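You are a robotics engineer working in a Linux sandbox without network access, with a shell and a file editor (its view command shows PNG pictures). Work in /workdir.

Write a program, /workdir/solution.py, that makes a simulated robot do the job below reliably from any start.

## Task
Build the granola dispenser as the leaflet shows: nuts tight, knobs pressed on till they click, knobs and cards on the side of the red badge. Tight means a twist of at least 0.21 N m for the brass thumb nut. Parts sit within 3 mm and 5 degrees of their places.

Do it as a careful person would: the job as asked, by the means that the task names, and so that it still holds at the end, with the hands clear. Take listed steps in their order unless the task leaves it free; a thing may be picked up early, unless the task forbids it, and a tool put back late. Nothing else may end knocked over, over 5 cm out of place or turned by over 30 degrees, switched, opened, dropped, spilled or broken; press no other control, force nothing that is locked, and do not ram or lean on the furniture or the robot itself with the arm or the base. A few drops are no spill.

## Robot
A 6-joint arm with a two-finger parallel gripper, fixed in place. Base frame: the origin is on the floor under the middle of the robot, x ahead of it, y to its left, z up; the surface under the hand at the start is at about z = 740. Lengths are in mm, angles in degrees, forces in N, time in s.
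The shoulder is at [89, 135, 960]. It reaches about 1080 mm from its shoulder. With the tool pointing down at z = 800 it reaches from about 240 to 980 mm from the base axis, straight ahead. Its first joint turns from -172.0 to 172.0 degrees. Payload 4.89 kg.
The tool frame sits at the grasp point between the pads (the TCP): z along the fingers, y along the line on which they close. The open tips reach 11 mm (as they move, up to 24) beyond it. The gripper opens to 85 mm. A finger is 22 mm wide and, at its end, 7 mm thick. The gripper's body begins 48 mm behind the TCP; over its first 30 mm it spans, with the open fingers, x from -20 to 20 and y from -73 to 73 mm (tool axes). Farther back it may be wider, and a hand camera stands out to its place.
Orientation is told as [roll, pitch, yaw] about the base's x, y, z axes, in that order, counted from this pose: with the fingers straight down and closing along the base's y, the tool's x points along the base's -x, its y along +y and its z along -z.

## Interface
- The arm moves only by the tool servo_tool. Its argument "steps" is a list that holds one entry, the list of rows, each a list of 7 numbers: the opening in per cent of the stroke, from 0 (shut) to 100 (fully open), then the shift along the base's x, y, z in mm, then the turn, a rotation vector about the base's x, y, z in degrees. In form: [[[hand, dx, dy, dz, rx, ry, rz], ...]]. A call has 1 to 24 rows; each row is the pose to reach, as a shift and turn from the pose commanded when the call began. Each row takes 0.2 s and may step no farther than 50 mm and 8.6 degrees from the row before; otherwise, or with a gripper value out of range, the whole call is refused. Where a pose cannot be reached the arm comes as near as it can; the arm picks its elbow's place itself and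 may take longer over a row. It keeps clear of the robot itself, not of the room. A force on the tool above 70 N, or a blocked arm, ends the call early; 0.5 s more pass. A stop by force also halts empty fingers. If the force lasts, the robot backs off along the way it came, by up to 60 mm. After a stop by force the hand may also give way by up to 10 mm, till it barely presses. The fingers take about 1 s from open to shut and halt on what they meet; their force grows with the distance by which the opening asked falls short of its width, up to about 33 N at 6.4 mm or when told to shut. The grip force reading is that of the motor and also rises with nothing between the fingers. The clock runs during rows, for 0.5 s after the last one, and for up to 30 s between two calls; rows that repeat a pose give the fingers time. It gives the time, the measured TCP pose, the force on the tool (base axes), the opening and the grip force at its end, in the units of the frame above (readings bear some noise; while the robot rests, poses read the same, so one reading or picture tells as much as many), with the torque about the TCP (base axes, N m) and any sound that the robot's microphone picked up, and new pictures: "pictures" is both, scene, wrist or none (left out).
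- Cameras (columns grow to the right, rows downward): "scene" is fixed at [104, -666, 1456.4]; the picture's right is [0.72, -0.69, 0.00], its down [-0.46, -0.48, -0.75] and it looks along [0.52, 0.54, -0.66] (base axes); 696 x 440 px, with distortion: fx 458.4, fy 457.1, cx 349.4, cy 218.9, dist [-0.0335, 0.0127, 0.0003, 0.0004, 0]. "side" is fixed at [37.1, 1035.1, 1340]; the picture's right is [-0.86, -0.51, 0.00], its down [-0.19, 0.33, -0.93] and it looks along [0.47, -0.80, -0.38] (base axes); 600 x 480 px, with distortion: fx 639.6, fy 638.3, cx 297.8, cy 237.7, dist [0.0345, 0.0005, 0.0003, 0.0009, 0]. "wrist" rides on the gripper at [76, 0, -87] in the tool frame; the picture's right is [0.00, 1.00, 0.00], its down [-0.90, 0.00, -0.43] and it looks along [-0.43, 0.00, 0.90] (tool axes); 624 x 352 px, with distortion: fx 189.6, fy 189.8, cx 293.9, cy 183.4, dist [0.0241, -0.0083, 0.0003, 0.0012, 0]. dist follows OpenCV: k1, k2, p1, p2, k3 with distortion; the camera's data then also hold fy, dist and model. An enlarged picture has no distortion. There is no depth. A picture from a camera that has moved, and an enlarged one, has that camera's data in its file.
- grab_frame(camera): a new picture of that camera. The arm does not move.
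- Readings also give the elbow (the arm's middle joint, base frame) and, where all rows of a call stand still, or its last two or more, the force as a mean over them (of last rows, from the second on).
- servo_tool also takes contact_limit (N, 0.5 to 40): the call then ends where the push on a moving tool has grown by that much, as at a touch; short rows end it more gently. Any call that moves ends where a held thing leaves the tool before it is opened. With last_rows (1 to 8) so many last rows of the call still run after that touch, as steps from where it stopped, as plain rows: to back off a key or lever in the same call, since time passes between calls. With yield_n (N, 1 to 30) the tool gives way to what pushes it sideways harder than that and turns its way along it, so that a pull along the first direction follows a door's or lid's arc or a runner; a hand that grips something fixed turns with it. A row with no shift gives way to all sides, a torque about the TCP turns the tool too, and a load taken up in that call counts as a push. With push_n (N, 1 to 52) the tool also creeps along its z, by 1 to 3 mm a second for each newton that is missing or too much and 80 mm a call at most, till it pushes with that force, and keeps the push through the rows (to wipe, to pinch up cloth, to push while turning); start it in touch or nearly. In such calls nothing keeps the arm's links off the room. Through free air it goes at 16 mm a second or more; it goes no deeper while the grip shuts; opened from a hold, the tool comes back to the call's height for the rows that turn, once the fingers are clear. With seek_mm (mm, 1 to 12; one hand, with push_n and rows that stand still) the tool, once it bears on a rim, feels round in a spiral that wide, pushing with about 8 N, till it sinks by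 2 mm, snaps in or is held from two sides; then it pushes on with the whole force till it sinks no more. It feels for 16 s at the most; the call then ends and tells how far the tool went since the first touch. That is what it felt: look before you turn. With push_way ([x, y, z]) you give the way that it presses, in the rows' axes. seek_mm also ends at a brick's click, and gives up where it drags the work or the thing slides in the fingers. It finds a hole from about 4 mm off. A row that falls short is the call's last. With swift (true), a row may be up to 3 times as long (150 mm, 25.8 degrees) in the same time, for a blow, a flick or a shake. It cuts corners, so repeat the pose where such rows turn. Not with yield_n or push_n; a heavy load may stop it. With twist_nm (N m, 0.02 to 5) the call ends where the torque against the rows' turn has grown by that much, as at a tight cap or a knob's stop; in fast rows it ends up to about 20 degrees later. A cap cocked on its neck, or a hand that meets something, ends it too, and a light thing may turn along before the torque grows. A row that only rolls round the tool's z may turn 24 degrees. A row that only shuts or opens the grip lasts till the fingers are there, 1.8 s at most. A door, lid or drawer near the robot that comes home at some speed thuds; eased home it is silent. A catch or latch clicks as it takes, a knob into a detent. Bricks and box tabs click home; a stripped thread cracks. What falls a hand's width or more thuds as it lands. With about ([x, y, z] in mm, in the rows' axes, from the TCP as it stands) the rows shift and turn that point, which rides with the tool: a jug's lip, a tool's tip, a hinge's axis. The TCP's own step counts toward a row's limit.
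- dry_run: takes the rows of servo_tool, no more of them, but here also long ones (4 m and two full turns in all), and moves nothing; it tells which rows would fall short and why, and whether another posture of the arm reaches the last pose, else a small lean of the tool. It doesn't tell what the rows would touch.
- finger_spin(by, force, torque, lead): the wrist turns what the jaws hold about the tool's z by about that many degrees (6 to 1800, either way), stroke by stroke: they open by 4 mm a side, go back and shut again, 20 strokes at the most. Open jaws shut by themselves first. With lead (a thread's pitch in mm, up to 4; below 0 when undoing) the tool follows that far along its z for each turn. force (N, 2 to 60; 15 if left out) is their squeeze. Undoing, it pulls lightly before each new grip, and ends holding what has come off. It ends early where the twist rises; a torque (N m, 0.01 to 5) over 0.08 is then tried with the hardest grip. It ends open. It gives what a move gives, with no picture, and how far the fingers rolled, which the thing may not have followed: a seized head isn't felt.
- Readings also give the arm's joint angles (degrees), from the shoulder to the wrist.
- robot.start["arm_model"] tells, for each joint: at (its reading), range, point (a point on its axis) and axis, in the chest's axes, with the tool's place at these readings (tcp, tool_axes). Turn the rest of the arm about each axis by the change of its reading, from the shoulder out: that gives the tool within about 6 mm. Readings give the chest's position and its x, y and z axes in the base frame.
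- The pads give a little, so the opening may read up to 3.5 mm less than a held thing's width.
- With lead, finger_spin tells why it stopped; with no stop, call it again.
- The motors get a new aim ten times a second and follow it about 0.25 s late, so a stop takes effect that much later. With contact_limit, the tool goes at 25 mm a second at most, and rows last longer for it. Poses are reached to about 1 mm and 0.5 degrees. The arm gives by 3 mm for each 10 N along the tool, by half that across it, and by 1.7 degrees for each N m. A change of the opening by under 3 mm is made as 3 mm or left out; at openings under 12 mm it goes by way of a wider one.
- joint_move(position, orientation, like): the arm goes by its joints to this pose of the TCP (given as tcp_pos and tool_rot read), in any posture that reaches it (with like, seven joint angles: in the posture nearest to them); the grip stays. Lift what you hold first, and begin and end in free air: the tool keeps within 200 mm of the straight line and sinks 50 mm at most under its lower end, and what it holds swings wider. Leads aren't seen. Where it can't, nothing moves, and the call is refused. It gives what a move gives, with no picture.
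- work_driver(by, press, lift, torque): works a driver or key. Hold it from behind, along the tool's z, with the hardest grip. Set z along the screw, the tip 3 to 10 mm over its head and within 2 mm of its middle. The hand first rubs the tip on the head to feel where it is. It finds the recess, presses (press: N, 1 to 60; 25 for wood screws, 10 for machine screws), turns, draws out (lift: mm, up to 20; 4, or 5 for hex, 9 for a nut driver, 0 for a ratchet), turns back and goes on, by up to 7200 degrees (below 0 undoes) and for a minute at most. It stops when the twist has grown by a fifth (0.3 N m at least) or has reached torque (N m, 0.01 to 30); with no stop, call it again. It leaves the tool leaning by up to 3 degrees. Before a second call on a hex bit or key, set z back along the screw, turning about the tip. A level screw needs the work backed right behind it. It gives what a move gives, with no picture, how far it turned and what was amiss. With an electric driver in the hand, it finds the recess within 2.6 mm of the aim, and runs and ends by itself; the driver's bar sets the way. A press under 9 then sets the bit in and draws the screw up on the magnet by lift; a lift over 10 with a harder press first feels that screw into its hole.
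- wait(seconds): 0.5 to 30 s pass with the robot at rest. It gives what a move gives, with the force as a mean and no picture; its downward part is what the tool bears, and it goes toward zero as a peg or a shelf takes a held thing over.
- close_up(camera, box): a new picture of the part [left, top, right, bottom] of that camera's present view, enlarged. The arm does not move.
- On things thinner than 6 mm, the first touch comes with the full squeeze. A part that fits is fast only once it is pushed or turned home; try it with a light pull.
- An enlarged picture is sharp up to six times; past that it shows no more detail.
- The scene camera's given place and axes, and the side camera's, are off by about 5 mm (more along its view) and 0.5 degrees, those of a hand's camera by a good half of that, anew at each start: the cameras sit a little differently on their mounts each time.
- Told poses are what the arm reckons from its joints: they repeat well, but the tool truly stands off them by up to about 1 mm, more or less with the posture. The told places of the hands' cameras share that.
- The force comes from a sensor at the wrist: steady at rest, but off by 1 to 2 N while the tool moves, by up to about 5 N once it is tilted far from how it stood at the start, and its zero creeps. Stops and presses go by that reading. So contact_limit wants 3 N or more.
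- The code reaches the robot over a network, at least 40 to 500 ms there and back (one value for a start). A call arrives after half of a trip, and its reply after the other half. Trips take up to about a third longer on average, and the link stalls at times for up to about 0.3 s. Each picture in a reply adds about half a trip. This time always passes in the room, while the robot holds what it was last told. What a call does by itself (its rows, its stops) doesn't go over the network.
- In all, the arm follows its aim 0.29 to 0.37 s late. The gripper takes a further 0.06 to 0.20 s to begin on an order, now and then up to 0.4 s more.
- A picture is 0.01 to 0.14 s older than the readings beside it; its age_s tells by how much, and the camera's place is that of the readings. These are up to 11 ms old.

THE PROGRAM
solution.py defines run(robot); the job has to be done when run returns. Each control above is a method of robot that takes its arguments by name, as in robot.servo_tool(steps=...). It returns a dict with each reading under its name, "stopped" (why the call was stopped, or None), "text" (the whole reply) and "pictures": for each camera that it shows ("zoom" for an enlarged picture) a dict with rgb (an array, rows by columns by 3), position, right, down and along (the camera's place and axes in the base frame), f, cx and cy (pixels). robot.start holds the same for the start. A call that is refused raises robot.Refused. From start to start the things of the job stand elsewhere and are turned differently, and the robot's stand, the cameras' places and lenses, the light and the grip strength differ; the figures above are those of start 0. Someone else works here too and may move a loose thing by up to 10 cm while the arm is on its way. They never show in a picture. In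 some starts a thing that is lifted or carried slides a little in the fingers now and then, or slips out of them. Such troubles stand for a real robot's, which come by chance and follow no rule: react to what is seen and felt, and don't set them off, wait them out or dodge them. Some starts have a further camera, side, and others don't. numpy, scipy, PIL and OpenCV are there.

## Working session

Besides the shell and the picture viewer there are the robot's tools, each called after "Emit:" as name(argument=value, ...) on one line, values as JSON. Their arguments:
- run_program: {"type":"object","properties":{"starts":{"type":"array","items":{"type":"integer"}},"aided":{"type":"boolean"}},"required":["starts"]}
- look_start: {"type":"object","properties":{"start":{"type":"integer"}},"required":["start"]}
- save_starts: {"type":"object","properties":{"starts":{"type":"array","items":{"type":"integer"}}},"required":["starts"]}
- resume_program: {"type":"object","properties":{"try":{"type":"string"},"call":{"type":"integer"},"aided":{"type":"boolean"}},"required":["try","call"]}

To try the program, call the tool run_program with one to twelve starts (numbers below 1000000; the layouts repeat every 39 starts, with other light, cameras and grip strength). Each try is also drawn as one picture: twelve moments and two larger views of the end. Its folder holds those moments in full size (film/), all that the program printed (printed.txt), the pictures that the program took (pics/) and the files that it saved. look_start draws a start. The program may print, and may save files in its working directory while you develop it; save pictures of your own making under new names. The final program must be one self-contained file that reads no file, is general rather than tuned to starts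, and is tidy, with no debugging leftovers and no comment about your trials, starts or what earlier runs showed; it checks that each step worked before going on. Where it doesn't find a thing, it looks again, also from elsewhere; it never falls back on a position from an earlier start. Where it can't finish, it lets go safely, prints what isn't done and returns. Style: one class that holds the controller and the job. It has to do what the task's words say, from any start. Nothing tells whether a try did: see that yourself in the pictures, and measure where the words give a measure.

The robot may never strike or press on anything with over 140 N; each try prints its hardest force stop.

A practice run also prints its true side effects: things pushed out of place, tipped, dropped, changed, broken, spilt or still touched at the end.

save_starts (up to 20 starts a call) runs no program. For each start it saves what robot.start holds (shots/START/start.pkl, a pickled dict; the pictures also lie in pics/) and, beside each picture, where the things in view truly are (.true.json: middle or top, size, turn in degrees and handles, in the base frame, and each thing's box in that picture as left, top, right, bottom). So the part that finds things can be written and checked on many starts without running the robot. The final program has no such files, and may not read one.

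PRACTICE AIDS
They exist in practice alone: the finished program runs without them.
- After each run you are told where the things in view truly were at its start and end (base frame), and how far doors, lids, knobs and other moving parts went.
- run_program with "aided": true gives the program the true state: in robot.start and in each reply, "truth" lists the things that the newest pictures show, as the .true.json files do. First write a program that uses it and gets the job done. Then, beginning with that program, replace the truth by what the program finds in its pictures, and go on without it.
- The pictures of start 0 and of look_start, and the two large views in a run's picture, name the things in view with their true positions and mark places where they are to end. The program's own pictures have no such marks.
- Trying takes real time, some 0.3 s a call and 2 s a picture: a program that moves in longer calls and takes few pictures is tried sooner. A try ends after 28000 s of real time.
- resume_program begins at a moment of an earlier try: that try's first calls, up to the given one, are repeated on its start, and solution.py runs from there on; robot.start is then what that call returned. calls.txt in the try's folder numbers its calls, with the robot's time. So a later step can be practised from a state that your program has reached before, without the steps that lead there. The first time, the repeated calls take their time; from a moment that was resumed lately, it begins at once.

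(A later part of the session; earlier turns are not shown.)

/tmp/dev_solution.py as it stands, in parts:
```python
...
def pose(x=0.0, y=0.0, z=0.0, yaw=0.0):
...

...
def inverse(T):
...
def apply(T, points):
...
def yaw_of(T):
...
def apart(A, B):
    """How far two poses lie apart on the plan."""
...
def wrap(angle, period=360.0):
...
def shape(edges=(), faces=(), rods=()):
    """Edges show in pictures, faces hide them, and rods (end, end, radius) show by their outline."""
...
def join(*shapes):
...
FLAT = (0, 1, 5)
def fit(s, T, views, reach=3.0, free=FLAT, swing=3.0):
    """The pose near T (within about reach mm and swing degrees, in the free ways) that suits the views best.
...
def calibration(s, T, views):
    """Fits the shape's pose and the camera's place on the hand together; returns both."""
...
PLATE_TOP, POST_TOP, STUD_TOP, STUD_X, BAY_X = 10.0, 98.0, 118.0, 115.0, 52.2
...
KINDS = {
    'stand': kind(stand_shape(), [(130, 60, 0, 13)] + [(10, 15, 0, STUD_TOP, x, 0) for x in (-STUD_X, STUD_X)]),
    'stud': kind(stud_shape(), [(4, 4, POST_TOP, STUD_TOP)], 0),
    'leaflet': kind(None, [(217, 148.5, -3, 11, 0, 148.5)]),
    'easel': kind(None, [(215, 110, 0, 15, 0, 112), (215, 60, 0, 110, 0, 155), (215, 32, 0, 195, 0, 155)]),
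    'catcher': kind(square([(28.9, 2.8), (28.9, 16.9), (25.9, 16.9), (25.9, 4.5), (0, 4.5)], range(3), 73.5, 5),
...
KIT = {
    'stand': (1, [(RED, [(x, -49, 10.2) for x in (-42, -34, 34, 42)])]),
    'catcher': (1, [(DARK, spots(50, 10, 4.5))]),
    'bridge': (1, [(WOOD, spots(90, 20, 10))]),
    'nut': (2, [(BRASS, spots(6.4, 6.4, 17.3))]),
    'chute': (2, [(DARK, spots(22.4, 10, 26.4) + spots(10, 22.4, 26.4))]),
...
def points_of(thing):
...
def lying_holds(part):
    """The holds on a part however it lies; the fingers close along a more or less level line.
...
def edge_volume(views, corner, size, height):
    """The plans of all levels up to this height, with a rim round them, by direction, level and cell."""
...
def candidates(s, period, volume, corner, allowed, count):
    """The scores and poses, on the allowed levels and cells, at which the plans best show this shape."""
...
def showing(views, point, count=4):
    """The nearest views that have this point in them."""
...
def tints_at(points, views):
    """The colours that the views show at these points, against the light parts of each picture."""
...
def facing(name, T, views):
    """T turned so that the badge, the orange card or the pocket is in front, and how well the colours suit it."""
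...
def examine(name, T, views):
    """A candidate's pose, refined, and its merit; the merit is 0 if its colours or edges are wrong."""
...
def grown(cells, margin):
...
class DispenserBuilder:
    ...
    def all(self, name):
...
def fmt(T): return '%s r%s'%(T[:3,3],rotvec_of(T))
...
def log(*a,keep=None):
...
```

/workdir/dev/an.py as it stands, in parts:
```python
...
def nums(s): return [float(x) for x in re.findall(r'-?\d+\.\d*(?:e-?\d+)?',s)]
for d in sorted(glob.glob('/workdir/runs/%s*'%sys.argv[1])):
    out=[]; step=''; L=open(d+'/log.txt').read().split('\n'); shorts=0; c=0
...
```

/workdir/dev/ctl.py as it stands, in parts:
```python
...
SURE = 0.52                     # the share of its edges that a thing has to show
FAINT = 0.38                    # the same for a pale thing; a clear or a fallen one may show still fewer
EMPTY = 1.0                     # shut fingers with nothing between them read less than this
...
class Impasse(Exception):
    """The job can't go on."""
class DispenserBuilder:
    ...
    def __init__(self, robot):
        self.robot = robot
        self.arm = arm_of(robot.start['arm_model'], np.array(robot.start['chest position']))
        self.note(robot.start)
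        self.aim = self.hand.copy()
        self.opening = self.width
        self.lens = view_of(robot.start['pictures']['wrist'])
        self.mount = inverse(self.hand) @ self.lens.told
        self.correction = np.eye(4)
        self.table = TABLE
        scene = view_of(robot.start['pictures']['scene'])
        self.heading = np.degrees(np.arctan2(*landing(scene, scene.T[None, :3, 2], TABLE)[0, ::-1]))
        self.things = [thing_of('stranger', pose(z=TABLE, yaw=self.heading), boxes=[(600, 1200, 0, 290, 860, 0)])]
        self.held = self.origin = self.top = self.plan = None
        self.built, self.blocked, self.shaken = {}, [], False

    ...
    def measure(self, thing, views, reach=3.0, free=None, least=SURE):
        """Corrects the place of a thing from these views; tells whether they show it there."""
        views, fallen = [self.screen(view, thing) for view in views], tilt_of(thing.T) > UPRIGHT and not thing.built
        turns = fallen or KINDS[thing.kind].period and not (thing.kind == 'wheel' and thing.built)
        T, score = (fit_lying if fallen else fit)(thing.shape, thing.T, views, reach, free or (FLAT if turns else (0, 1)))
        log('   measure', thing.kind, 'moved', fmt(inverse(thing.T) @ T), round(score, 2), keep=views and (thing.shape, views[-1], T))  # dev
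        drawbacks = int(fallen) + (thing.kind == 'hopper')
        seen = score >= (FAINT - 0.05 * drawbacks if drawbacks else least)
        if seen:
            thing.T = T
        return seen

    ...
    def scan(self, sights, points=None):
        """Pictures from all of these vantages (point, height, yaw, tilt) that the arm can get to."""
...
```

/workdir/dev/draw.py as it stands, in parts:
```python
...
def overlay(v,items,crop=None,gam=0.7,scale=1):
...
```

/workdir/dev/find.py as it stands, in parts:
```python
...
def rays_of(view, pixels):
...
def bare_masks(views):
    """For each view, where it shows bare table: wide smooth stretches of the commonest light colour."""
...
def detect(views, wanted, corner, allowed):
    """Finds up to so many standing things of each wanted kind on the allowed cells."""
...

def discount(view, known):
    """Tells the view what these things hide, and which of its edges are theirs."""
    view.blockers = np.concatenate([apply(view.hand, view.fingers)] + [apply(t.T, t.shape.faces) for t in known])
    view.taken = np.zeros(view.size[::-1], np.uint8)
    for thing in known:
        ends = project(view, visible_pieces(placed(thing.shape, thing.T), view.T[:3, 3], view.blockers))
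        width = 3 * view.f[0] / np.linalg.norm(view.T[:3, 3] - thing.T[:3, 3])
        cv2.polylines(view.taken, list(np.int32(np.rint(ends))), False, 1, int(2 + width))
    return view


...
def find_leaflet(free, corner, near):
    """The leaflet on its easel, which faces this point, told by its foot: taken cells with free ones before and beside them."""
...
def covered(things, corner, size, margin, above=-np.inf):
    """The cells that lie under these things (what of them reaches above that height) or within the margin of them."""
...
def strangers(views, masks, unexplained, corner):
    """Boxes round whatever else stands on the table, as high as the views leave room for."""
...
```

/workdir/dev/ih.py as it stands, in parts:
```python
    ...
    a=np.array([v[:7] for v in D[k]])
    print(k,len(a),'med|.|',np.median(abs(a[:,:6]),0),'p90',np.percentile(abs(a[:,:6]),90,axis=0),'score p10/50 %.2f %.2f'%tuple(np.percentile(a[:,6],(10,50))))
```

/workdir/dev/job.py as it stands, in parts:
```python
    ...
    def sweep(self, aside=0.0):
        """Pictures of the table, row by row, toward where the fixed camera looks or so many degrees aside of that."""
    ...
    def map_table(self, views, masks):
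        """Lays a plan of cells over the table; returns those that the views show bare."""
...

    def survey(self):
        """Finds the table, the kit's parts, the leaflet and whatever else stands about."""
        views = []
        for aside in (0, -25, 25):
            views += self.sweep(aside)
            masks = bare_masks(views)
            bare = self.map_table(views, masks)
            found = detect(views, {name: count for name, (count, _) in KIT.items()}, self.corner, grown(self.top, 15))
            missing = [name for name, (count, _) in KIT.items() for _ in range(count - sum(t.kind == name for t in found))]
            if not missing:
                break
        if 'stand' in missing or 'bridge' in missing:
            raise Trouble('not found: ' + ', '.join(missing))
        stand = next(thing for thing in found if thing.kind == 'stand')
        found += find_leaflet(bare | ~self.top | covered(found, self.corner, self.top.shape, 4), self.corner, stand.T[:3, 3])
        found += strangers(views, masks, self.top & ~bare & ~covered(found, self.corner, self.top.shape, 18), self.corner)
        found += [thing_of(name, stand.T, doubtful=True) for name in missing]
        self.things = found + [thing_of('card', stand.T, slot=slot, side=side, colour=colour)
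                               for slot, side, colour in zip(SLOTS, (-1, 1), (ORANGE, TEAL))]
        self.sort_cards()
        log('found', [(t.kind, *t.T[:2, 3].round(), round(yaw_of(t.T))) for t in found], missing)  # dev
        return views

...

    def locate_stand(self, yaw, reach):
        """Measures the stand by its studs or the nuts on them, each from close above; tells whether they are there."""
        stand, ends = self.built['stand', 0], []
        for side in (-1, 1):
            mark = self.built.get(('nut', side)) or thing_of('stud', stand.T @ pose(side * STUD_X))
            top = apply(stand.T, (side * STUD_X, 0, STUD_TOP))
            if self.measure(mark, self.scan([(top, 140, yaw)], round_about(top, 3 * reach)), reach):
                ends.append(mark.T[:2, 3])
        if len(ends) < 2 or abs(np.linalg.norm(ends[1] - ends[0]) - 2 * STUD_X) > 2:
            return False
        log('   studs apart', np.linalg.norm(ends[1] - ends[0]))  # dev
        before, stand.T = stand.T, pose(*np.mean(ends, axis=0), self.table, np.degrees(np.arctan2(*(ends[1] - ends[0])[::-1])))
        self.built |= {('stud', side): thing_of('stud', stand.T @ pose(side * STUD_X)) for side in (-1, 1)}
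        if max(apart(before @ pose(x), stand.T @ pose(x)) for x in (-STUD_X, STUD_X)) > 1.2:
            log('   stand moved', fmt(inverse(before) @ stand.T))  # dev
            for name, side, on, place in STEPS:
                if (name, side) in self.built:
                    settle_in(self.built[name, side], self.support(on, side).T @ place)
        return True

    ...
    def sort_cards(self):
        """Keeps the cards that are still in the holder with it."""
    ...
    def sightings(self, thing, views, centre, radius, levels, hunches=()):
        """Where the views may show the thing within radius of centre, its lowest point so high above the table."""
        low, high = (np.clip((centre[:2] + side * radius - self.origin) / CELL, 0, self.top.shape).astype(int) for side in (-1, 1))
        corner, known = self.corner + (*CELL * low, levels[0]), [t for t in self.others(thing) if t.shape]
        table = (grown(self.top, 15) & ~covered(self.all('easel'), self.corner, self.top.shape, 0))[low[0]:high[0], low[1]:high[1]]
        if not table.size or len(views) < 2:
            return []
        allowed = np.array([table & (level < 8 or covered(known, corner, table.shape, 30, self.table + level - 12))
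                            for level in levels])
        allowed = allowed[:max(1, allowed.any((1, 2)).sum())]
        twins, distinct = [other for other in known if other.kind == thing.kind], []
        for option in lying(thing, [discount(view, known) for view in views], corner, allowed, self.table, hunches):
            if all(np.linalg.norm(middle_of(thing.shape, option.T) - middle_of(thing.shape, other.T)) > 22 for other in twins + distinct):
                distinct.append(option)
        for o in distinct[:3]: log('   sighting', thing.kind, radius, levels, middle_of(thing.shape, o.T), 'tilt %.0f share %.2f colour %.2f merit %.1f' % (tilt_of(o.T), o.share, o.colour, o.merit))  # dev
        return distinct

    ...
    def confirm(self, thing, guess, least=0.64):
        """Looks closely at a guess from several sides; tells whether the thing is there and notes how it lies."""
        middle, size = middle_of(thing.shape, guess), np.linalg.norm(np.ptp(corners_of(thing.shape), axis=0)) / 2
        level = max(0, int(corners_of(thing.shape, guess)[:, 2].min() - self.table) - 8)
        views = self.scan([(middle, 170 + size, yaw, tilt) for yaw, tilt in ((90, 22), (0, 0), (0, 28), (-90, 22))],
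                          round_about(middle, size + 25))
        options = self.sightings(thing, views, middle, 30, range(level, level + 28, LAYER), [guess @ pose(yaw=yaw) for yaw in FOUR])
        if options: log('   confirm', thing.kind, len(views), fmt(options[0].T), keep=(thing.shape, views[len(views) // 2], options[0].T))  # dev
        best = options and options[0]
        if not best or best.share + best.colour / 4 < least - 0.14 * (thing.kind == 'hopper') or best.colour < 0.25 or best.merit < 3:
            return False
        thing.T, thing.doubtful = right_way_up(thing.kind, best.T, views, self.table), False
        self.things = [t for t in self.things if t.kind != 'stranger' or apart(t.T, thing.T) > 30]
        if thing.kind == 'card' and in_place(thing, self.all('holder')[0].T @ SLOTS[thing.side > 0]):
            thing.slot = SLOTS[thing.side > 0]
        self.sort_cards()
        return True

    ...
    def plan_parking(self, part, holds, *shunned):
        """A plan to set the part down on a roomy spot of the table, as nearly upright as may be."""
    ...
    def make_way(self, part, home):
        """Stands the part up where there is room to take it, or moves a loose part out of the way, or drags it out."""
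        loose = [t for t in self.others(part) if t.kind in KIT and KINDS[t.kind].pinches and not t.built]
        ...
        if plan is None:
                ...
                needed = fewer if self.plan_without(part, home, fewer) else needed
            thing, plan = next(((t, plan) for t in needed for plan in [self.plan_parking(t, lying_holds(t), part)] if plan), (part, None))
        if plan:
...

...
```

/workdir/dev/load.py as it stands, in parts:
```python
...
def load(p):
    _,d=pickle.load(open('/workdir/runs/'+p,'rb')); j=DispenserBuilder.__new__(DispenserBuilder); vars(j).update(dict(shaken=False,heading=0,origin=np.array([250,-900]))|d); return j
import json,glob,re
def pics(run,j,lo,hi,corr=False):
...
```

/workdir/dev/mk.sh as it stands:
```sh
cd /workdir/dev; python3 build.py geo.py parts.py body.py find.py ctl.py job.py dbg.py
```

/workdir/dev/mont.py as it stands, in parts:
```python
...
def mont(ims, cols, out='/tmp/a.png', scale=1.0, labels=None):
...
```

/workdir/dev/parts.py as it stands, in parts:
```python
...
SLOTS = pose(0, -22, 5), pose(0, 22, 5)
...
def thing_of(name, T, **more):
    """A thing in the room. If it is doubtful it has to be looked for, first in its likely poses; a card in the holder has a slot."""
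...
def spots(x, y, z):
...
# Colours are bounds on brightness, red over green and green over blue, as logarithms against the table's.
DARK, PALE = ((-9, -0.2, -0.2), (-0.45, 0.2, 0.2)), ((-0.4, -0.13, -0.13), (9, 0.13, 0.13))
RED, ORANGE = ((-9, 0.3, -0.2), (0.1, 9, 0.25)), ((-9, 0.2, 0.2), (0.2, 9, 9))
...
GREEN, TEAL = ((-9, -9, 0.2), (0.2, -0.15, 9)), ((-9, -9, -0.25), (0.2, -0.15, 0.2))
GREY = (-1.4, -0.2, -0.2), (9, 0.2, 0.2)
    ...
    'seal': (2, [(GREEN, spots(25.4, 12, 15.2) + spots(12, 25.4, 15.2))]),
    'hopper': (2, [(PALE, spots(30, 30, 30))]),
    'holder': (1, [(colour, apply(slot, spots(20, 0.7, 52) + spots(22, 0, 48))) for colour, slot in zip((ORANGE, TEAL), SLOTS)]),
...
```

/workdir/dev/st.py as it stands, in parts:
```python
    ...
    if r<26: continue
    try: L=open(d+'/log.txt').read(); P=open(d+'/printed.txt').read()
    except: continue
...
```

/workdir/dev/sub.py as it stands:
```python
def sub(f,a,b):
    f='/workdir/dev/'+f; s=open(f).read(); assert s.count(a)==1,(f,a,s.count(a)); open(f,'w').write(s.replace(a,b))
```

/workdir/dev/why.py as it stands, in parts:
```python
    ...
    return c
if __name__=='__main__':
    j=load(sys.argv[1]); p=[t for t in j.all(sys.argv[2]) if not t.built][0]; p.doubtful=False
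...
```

```bash
cd /workdir/dev && cat > /tmp/t.py <<'EOF'
from load import *
from mont import mont
from draw import *
j=load('051_start210/ck_catcher0.pkl')
V=pics('051_start210',j,0,200)[:23]
print([v.n for v in V][-3:])
t=time.process_time()
corner=np.array([*j.origin,740.])
allowed=grown(j.top,15)
vol=edge_volume(V,corner,allowed.shape,STUD_TOP); print(time.process_time()-t)
for score,T in candidates(KINDS['hopper'].shape,360,vol,corner,allowed[None],22):
    T2,m=examine('hopper',T,V)
    print('%.2f %.2f'%(score,m),T[:2,3].round(),T2[:2,3].round(),round(yaw_of(T2)),end=' | ')
print(time.process_time()-t)
T=pose(1032,-234,740,77)
print(examine('hopper',T,V)[1])
S=showing(V,T[:3,3]+Z*50)
mont([overlay(v,[(KINDS['hopper'].shape,T)]) for v in S],2,scale=0.8)
EOF
PYTHONPATH=. python3 /tmp/t.py
```

```text
Traceback (most recent call last):
  File "/tmp/t.py", line 1, in <module>
    from load import *
  File "/workdir/dev/load.py", line 2, in <module>
    import solution
  File "/workdir/solution.py", line 5, in <module>
    import cv2
ModuleNotFoundError: No module named 'cv2'
```

View /tmp/a.png

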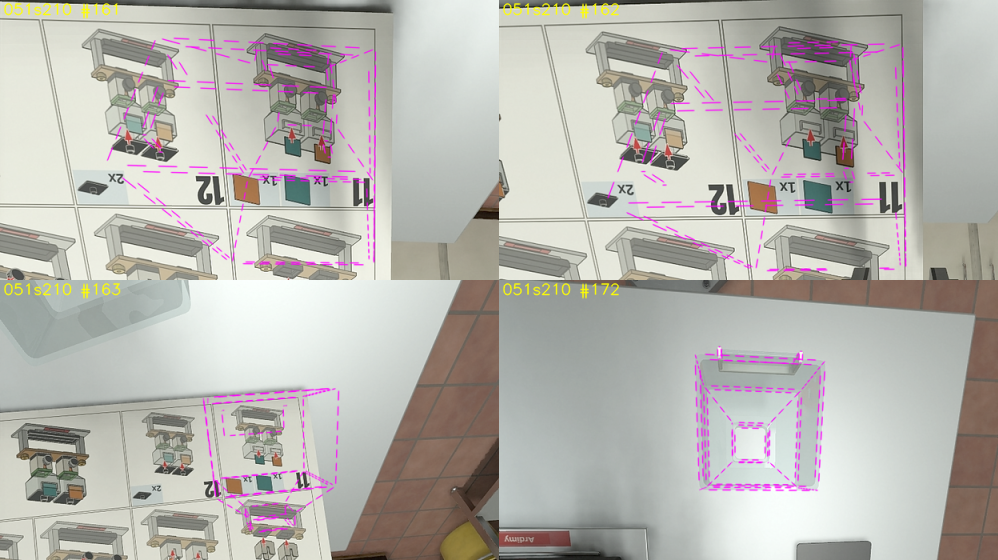

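```bash
cd /workdir/dev && grep -c drawbacks ctl.py; cp /tmp/t.py t30.py && python3 t30.py
```

```text
2
[52, 55, 57]
3.924752484
0.55 0.66 [917. 168.] [917. 166.] -74 | 0.52 0.00 [1027. -235.] [1028. -235.] 77 | 0.29 0.00 [1065. -245.] [1065. -245.] 159 | 0.28 0.00 [872. -32.] [874. -36.] -90 | 0.28 0.00 [872. -45.] [876. -50.] -91 | 0.27 0.00 [872. -62.] [874. -67.] -90 | 0.26 0.47 [1072.  278.] [1069.  279.] -80 | 0.26 0.00 [1002. -230.] [1000. -228.] 167 | 0.26 0.51 [1050.  278.] [1056.  277.] 98 | 0.26 0.00 [872. -12.] [876.  -8.] -88 | 0.25 0.00 [872. -87.] [874. -86.] -90 | 0.25 0.00 [772.  -2.] [777.   2.] -90 | 0.25 0.00 [ 740. -145.] [ 743. -145.] 178 | 0.24 0.00 [735. -97.] [739. -97.] -178 | 0.24 0.00 [737. -97.] [742. -97.] 178 | 0.24 0.00 [775. -40.] [779. -39.] -82 | 0.24 0.00 [740. -40.] [738. -41.] 7 | 0.24 0.00 [872.  10.] [875.   9.] -2 | 0.23 0.40 [1100.  -42.] [1097.  -43.] 180 | 0.23 0.00 [ 747. -735.] [ 746. -737.] -85 | 0.23 0.00 [ 872. -112.] [ 875. -111.] -89 | 0.23 0.00 [ 677. -130.] [ 680. -127.] 91 | 6.778839439
0.0
```

View /tmp/a.png

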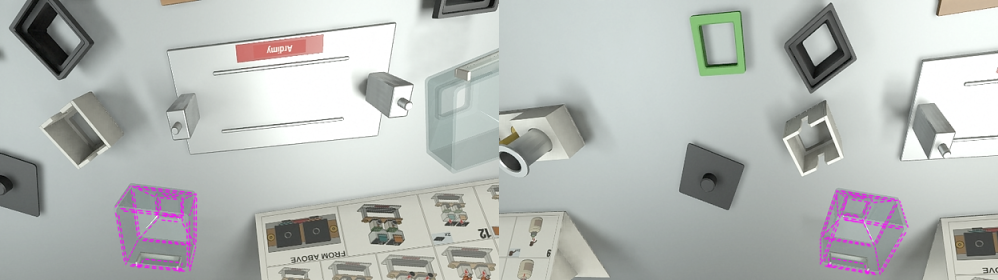

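```bash
cd /workdir/dev && nproc && ls ../runs | tr '\n' ' ' | sed 's/_start/s/g' | cut -c1-1500; cat > t31.py <<'EOF'
from load import *
import multiprocessing as mp
def one(run):
    try: j=load(run+'/ck_catcher0.pkl')
    except Exception as e: return run,None
    n=int(open('/workdir/runs/'+run+'/log.txt').read().split()[0])//2
    V=pics(run,j,0,120)[:min(n,23)]
    corner=np.array([*j.origin,740.]); allowed=grown(j.top,15)
    vol=edge_volume(V,corner,allowed.shape,STUD_TOP); out=[]
    for name,(count,_) in KIT.items():
        for score,T in candidates(KINDS[name].shape,KINDS[name].period,vol,corner,allowed[None],count+20):
            S=showing(V,apply(T,Z*KINDS[name].boxes[0][3]/2))
            if not S: continue
            T2,sc=fit(KINDS[name].shape,T,S,4,FLAT if KINDS[name].period else (0,1),4)
            T2,share=facing(name,T2,S)
            true=any(t.kind==name and apart(t.T,T2)<9 for t in j.things)
            near=min([(apart(t.T,T2),t.kind) for t in j.things])
            br=np.median(tints_at(apply(T2,KIT[name][1][0][1]),S)[:,0])
            out.append((name,true,score,sc,share,br,T2,near))
    return run,out
if __name__=='__main__':
    cv2.setNumThreads(1)
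    runs=[os.path.basename(d) for p in ('045','049','050','051') for d in sorted(glob.glob('/workdir/runs/%s*'%p))]
    with mp.Pool(6) as p: R=p.map(one,runs,1)
    pickle.dump(R,open('sv31.pkl','wb'))
EOF
OMP_NUM_THREADS=1 timeout 570 python3 t31.py 2>&1 | tail -3; ls -la sv31.pkl
```

```text
2
002s1 003s0 004s0 005s0 006s0 007s0 008s0 009s0 010s0 011s0 012s0 012s1 012s11 012s17 012s2 012s3 012s4 012s5 012s6 012s7 012s8 012s9 013s0 014s0 015s0 016s0 017s0 018s0 019s0 020s0 021s0 022s0 023s1 023s2 023s5 023s6 023s7 023s8 024s1 024s10 024s12 024s2 024s5 024s6 024s7 024s8 025s10 026s10 027s5 028s10 029s1 029s11 029s12 029s6 029s7 029s8 030s1 030s11 030s13 030s6 030s7 030s8 031s8 032s8 033s0 033s2 033s3 033s4 033s8 033s9 034s13 035s13 036s13 037s1 037s10 037s12 037s14 037s15 037s16 037s17 037s8 038s17 039s17 040s17 041s14 042s39 042s41 042s42 042s43 042s44 042s48 042s50 042s56 042s57 042s58 043s41 043s48 043s56 043s84 043s85 043s91 043s94 043s97 044s20 044s21 044s22 044s23 044s24 044s25 044s26 044s27 044s28 045s59 045s60 045s62 045s65 045s66 046s66 047s66 048s65 049s29 049s30 049s31 049s32 049s33 049s34 049s35 049s36 049s37 049s38 050s111 050s125 050s128 050s130 050s137 050s140 051s201 051s202 051s203 051s204 051s205 051s206 051s207 051s208 051s209 051s210 
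-rw-r--r-- 1 agent agent 2121344 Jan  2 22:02 sv31.pkl
```

```bash
cd /workdir/dev && cat > t32.py <<'EOF'
from load import *
R=[(r,o) for r,o in pickle.load(open('sv31.pkl','rb')) if o]; print(len(R))
for name in KIT:
    tr=[];fa=[]
    for run,out in R:
        best={}
        for n,true,score,sc,share,br,T,near in out:
            if n!=name: continue
            m=score+sc+0.2*share
            if true:
                k=tuple((T[:2,3]/40).round()); k=next((q for q in best if abs(np.subtract(q,k)).max()<=1),k)
                best[k]=max(best.get(k,(0,)),(m,share,br,run[-3:]))
            elif sc>0.25 and (share>0.25 or name=='hopper') and not(near[0]<22 and near[1]!='stranger'): fa.append((m,share,near[1],run[-3:]))
        tr+=best.values()
    print(name,len(tr),'true m',['%.2f'%t[0] for t in sorted(tr)[:4]],'share',['%.2f'%x for x in sorted(t[1] for t in tr)[:3]],'bright %.2f %.2f..%.2f'%(*sorted(t[2] for t in tr)[:2],max(t[2] for t in tr)),'false',['%.2f %s'%(f[0],f[2][:5]) for f in sorted(fa)[::-1][:4]])
EOF
python3 t32.py
```

```text
31
stand 30 true m ['1.23', '1.25', '1.27', '1.27'] share ['1.00', '1.00', '1.00'] bright -0.68 -0.68..-0.50 false ['1.09 stand', '0.98 stand', '0.94 stand', '0.92 bridg']
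catcher 31 true m ['1.14', '1.14', '1.18', '1.20'] share ['0.62', '0.71', '0.71'] bright -1.14 -1.13..-0.61 false ['1.07 catch', '1.00 catch', '0.95 leafl', '0.94 leafl']
bridge 31 true m ['1.07', '1.12', '1.15', '1.22'] share ['1.00', '1.00', '1.00'] bright -0.52 -0.51..-0.37 false ['0.93 chute', '0.89 housi', '0.88 wheel', '0.88 chute']
nut 60 true m ['0.81', '0.81', '0.88', '0.89'] share ['0.50', '0.50', '0.62'] bright -0.64 -0.64..0.16 false ['0.91 wheel', '0.77 stran', '0.71 stran', '0.63 stran']
chute 62 true m ['0.94', '1.07', '1.08', '1.09'] share ['0.64', '0.81', '0.90'] bright -1.79 -1.79..-0.83 false ['0.87 leafl', '0.84 catch', '0.84 catch', '0.82 stran']
housing 62 true m ['0.91', '0.92', '0.92', '0.96'] share ['0.69', '0.73', '0.77'] bright -0.07 0.01..0.21 false ['0.79 stran', '0.76 leafl', '0.74 stran', '0.74 stran']
wheel 62 true m ['0.84', '0.91', '0.94', '0.95'] share ['1.00', '1.00', '1.00'] bright -1.16 -1.15..-0.78 false ['0.76 bridg']
knob 62 true m ['0.87', '0.91', '0.97', '0.97'] share ['0.50', '0.50', '0.50'] bright -1.24 -1.16..-0.50 false ['0.74 stran', '0.73 stran', '0.72 stran', '0.72 stran']
seal 61 true m ['1.02', '1.04', '1.07', '1.07'] share ['0.47', '0.72', '0.81'] bright -0.65 -0.61..0.22 false []
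hopper 62 true m ['0.70', '0.74', '0.75', '0.77'] share ['0.38', '0.38', '0.38'] bright -0.45 -0.44..-0.04 false ['1.03 stran', '0.80 leafl', '0.77 lid', '0.76 lid']
holder 31 true m ['0.88', '0.89', '0.94', '1.01'] share ['0.28', '0.43', '0.50'] bright -0.46 -0.45..-0.14 false ['0.75 bridg', '0.75 bridg', '0.75 bridg', '0.73 bridg']
lid 62 true m ['0.96', '0.96', '0.97', '0.99'] share ['1.00', '1.00', '1.00'] bright -1.33 -1.29..-0.67 false ['0.71 stran', '0.70 catch', '0.70 catch', '0.67 catch']
```

```bash
cd /workdir/dev && cat > t33.py <<'EOF'
from load import *
R=[(r,o) for r,o in pickle.load(open('sv31.pkl','rb')) if o]
for kind in ('hopper','nut'):
  for run,out in R:
    L=[]
    for n,true,score,sc,share,br,T,near in sorted([o for o in out if o[0]==kind and (kind=='hopper' or o[4]>.25)],key=lambda o:-o[2]-o[3]):
        if all(apart(T,l[0])>30 for l in L) and (true or near[0]>22 or near[1]=='stranger'): L.append((T,'%s%.2f+%.2f'%('T' if true else near[1][:3],score,sc),score+sc))
    if len(L)<2 or L[1][2]<0.8 or len(L)>2 and L[1][2]-L[2][2]<0.25: print(kind,run[-3:],[l[1] for l in L[:4]],L[1][0][:2,3].round() if len(L)>1 else '')
EOF
python3 t33.py
```

```text
hopper t59 ['T0.47+0.35', 'T0.42+0.28', 'lea0.23+0.29', 'lea0.23+0.28'] [ 702. -623.]
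hopper t62 ['T0.49+0.26', 'T0.47+0.24', 'hop0.25+0.23', 'sta0.25+0.20'] [1004.  211.]
hopper t65 ['T0.49+0.34', 'T0.33+0.29', 'lea0.23+0.29', 'sta0.30+0.21'] [1017. -402.]
hopper t29 ['T0.50+0.33', 'T0.45+0.35', 'lea0.25+0.30', 'sta0.28+0.23'] [ 948. -241.]
hopper t30 ['T0.42+0.36', 'T0.42+0.34', 'sta0.28+0.25', 'sta0.29+0.24'] [ 868. -213.]
hopper t34 ['T0.45+0.31', 'T0.46+0.27', 'lea0.21+0.32', 'lea0.23+0.24'] [ 743. -277.]
hopper t35 ['T0.51+0.36', 'T0.46+0.35', 'sta0.33+0.25', 'sta0.32+0.24'] [ 942. -274.]
hopper t36 ['T0.47+0.29', 'T0.46+0.29', 'sta0.28+0.23', 'lea0.24+0.25'] [ 825. -299.]
hopper t38 ['T0.45+0.30', 'T0.38+0.30', 'lid0.27+0.33', 'lea0.22+0.38'] [ 916. -264.]
hopper 125 ['T0.46+0.30', 'T0.41+0.26', 'lea0.28+0.29', 'lea0.23+0.32'] [ 901. -338.]
hopper 137 ['T0.51+0.32', 'T0.45+0.27', 'lid0.25+0.26', 'sta0.28+0.22'] [ 704. -627.]
hopper 201 ['T0.45+0.34', 'T0.49+0.28', 'sta0.27+0.23', 'sta0.26+0.23'] [800. 192.]
hopper 203 ['T0.48+0.38', 'T0.38+0.31', 'lea0.23+0.29', 'sta0.28+0.24'] [ 901. -336.]
hopper 207 ['T0.51+0.36', 'T0.46+0.33', 'lid0.23+0.27', 'sta0.27+0.22'] [ 906. -176.]
nut t62 ['whe0.47+0.29', 'T0.45+0.30'] [783. 256.]
nut t65 ['T0.42+0.40', 'T0.44+0.35'] [520.  76.]
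nut t29 ['T0.46+0.33', 'T0.44+0.35'] [508. 309.]
nut t34 ['T0.43+0.32', 'T0.42+0.30'] [587. 282.]
nut t36 ['T0.44+0.36', 'T0.37+0.40', 'whe0.19+0.17'] [558. 264.]
nut t38 ['T0.37+0.37', 'T0.35+0.33'] [794. 244.]
nut 125 ['T0.39+0.34', 'T0.41+0.32'] [601. 286.]
nut 201 ['T0.41+0.33', 'T0.32+0.34', 'whe0.16+0.17'] [497. 289.]
nut 203 ['T0.43+0.33', 'T0.40+0.36'] [562. 200.]
```

```bash
cd /workdir/dev && cat > e.py <<'EOF'
from sub import sub
sub('ctl.py', """        drawbacks = int(fallen) + (thing.kind == 'hopper')
        seen = score >= (FAINT - 0.05 * drawbacks if drawbacks else least)
""", """        seen = score >= (FAINTEST if fallen else FAINT if thing.kind == 'hopper' else least)
""")
sub('ctl.py', "FAINT = 0.38                    # the same for a pale thing; a clear or a fallen one may show still fewer",
 "FAINT = 0.38                    # the same for a pale or clear thing\nFAINTEST = 0.31                 # the same for a fallen thing")
sub('parts.py', "((-0.4, -0.13, -0.13), (9, 0.13, 0.13))", "((-0.55, -0.13, -0.13), (9, 0.13, 0.13))")
sub('parts.py', "'hopper': (2, [(PALE, spots(30, 30, 30))])", "'hopper': (2, [(GREY, spots(30, 30, 30))])")
sub('find.py', '''def discount(view, known):
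    """Tells the view what these things hide, and which of its edges are theirs."""
    view.blockers = np.concatenate([apply(view.hand, view.fingers)] + [apply(t.T, t.shape.faces) for t in known])
    view.taken = np.zeros(view.size[::-1], np.uint8)
''', '''def on_leaflet(view, T):
    """The pixels that show the face of a leaflet in this pose."""
    pixels = np.dstack(np.meshgrid(*map(np.arange, view.size))).reshape(-1, 2)
    eye, rays = apply(inverse(T), view.T[:3, 3]), rays_of(view, pixels) @ T[:3, :3]
    x, y, _ = (eye - rays * eye[2] / np.minimum(rays[:, 2:], -1e-3)).T
    return ((abs(x) < 222) & (abs(y - 148) < 155) & (eye[2] > 0)).reshape(view.size[::-1])


def discount(view, known, leaflets):
    """Tells the view what the known things hide, and which of its edges are theirs or belong to the leaflet's drawings."""
    view.blockers = np.concatenate([apply(view.hand, view.fingers)] + [apply(t.T, t.shape.faces) for t in known])
    view.taken = np.zeros(view.size[::-1], np.uint8)
    for leaflet in leaflets:
        view.taken[on_leaflet(view, leaflet.T)] = 1
''')
s=open('job.py').read()
a,b=s.index('    def survey(self):'),s.index('    def locate_stand')
s=s[:a]+'''    def survey(self, views):
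        """Finds the table, the kit's parts, the leaflet and whatever else stands about; returns the parts that it misses."""
        for view in views:
            view.T = view.told @ self.correction
            discount(view, [], self.all('leaflet'))
        masks = bare_masks(views)
        bare = self.map_table(views, masks)
        found = detect(views, {name: count for name, (count, _) in KIT.items()}, self.corner, grown(self.top, 15))
        missing = [name for name, (count, _) in KIT.items() for _ in range(count - sum(t.kind == name for t in found))]
        log('found', [(t.kind, *t.T[:2, 3].round(), round(yaw_of(t.T)), round(t.merit, 2)) for t in found], missing)  # dev
        if 'stand' in missing:
            return missing
        stand = next(thing for thing in found if thing.kind == 'stand')
        found += find_leaflet(bare | ~self.top | covered(found, self.corner, self.top.shape, 4), self.corner, stand.T[:3, 3])
        found += strangers(views, masks, self.top & ~bare & ~covered(found, self.corner, self.top.shape, 18), self.corner)
        found += [thing_of(name, stand.T, doubtful=True) for name in missing]
        self.things = found + [thing_of('card', stand.T, slot=slot, side=side, colour=colour)
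                               for slot, side, colour in zip(SLOTS, (-1, 1), (ORANGE, TEAL))]
        self.sort_cards()
        return missing

    def calibrate(self):
        """Learns how the camera truly sits on the hand, and the table's height, by seeing the bridge from all sides."""
        bridge, = self.all('bridge')
        sights = [(0, 0, 380), (0, 30, 270), (0, -25, 270), (90, 0, 270), (170, 0, 270), (0, 0, 250), (-90, 0, 270)]
        views = self.scan([(bridge.T[:3, 3], height, yaw, tilt) for yaw, tilt, height in sights], points_of(bridge))
        if len(views) < 5:
            return False
        T, correction = calibration(bridge.shape, bridge.T, views)
        log('calibration', fmt(T), fmt(correction), np.array([fit(bridge.shape, T, [view], 1.0)[1] for view in views]))  # dev
        if min(fit(bridge.shape, T, [view], 1.0)[1] for view in views) < SURE:
            return False
        self.correction, self.table = correction, T[2, 3]
        return True

    def prepare(self):
        """Surveys the table, roughly to calibrate the camera and then exactly; looks farther aside for what is missing."""
        views, calibrated = [], False
        for aside in (0, -25, 25, 0):
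            views = (views if calibrated else []) + self.sweep(aside)
            calibrated = calibrated or not {'stand', 'bridge'} & {*self.survey(views)} and self.calibrate()
            if calibrated and not self.survey(views):
                break
        if not calibrated:
            raise Impasse('the stand and the bridge are not both to be found')
        self.built['stand', 0], = self.all('stand')

'''+s[b:]
open('job.py','w').write(s)
sub('job.py', "[discount(view, known) for view in views]", "[discount(view, known, self.all('leaflet')) for view in views]")
sub('job.py', "best.share + best.colour / 4 < least - 0.14 * (thing.kind == 'hopper') or", "best.share + best.colour / 4 < least or")
sub('job.py', "self.plan_parking(t, lying_holds(t), part)]", "self.plan_parking(t, lying_holds(t), part, t)]")
EOF
python3 e.py && sh mk.sh && cat > t34.py <<'EOF'
from load import *
import multiprocessing as mp
solution.log=lambda *a,**k:0
def one(run):
    try: j=load(run+'/ck_catcher0.pkl')
    except Exception as e: return run,None
    n=int(open('/workdir/runs/'+run+'/log.txt').read().split()[0])//2
    V=pics(run,j,0,120)[:min(n,23)]; old=j.things
    t=time.process_time(); miss=j.survey(V); t=time.process_time()-t
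    s=run[-3:]+' %.0fs '%t+str(miss or '')
    for th in j.things:
        if th.kind in KIT and not th.doubtful:
            o=min([o for o in old if o.kind==th.kind],key=lambda o:apart(o.T,th.T))
            p=KINDS[th.kind].period; dy=abs(wrap(yaw_of(o.T)-yaw_of(th.T),p)) if p else 0
            if apart(o.T,th.T)>2 or dy>2: s+=' DIFF %s %.0f %.0f'%(th.kind,apart(o.T,th.T),dy)
            if th.merit<1.0: s+=' %s %.2f'%(th.kind,th.merit)
    ls=[(apart(a.T,b.T),yaw_of(a.T)-yaw_of(b.T)) for a in old for b in j.things if a.kind==b.kind=='easel']
    if not ls or ls[0][0]>8: s+=' easel %s'%ls
    return s
if __name__=='__main__':
    cv2.setNumThreads(1)
    runs=[os.path.basename(d) for p in ('045','049','050','051') for d in sorted(glob.glob('/workdir/runs/%s*'%p))]
    with mp.Pool(2) as p: print(' | '.join(map(str,p.map(one,runs,1))))
EOF
OMP_NUM_THREADS=1 timeout 570 python3 t34.py 2>&1 | tail -30
```

```text
t59 19s  DIFF chute 2 0 nut 0.99 nut 0.98 housing 0.98 DIFF hopper 2 0 hopper 0.93 | t60 19s  DIFF seal 2 1 DIFF knob 3 0 DIFF wheel 1 3 housing 1.00 nut 0.98 hopper 0.97 nut 0.94 | t62 15s  DIFF nut 150 0 chute 1.00 hopper 0.99 hopper 0.92 easel [(np.float64(11.180339887498949), np.float64(0.0))] | t65 16s  hopper 0.83 | t66 17s  | t29 16s  | t30 18s  hopper 0.97 hopper 0.95 | t31 18s  | t32 17s  DIFF housing 1 5 | t33 18s  | t34 21s  nut 0.98 nut 0.94 | t35 20s  | t36 20s  easel [(np.float64(11.180339887498949), np.float64(0.0))] | t37 19s  | t38 20s  DIFF seal 2 0 DIFF chute 2 0 | 111 19s  DIFF lid 2 0 DIFF chute 4 0 DIFF housing 3 0 DIFF wheel 4 0 easel [(np.float64(15.20690632574555), np.float64(0.9999999999999858))] | 125 20s  | 128 19s  | 130 20s  | 137 22s  DIFF catcher 3 0 DIFF hopper 4 1 housing 0.98 DIFF hopper 4 0 hopper 0.93 | 140 20s  DIFF chute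 3 0 | 201 20s  DIFF wheel 2 0 hopper 0.97 nut 0.94 DIFF hopper 7 0 hopper 0.93 nut 0.83 | 202 20s  | 203 20s  DIFF seal 2 0 DIFF holder 2 0 DIFF hopper 3 0 hopper 0.98 knob 0.97 nut 0.91 | 204 20s  | 205 19s  | 206 19s  | 207 19s  hopper 0.99 nut 0.99 | 208 20s  easel [(np.float64(9.013878188659973), np.float64(0.0))] | 209 20s  DIFF holder 2 0 | 210 19s  DIFF catcher 2 0 DIFF hopper 416 151 easel [(np.float64(70.178344238091), np.float64(1.0))]
```

```bash
cd /workdir/dev && grep -h "TAKE nut\|^ *[0-9]* found" ../runs/045_start62/log.txt | sed 's/.*found.*\(\[[^[]*\]\)$/missing \1/' | cut -c1-100; grep -o "('nut'[^)]*)[^)]*)" ../runs/045_start62/log.txt; cat > t35.py <<'EOF'
from load import *
solution.log=lambda *a,**k:0
run='045_start62'; j=load(run+'/ck_catcher0.pkl'); print(int(open('/workdir/runs/'+run+'/log.txt').read().split()[0])//2,[t.T[:2,3].round() for t in j.all('nut')])
V=pics(run,j,0,120)[:23]; j.survey(V); print([(t.T[:2,3].round(),round(t.merit,2)) for t in j.all('nut')])
EOF
python3 t35.py
```

```text
missing ['nut']
 228 TAKE nut [776.07 253.97 739.71] r[0. 0. 0.] lean 0 -> 0 to tilt 0 [946.28 113.9 ] cost 4.3  wid
 252 TAKE nut [698.67 127.34 739.71] r[0. 0. 3.] lean 0 -> 0 to tilt 0 [ 945.97 -116.1 ] cost 4.3  w
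('nut', (784.0), (257.0)
('nut', (954.0), (2.0)
69 [array([776., 254.]), array([954.,   2.])]
[(array([698., 127.]), np.float64(1.05)), (array([776., 254.]), np.float64(1.0))]
```

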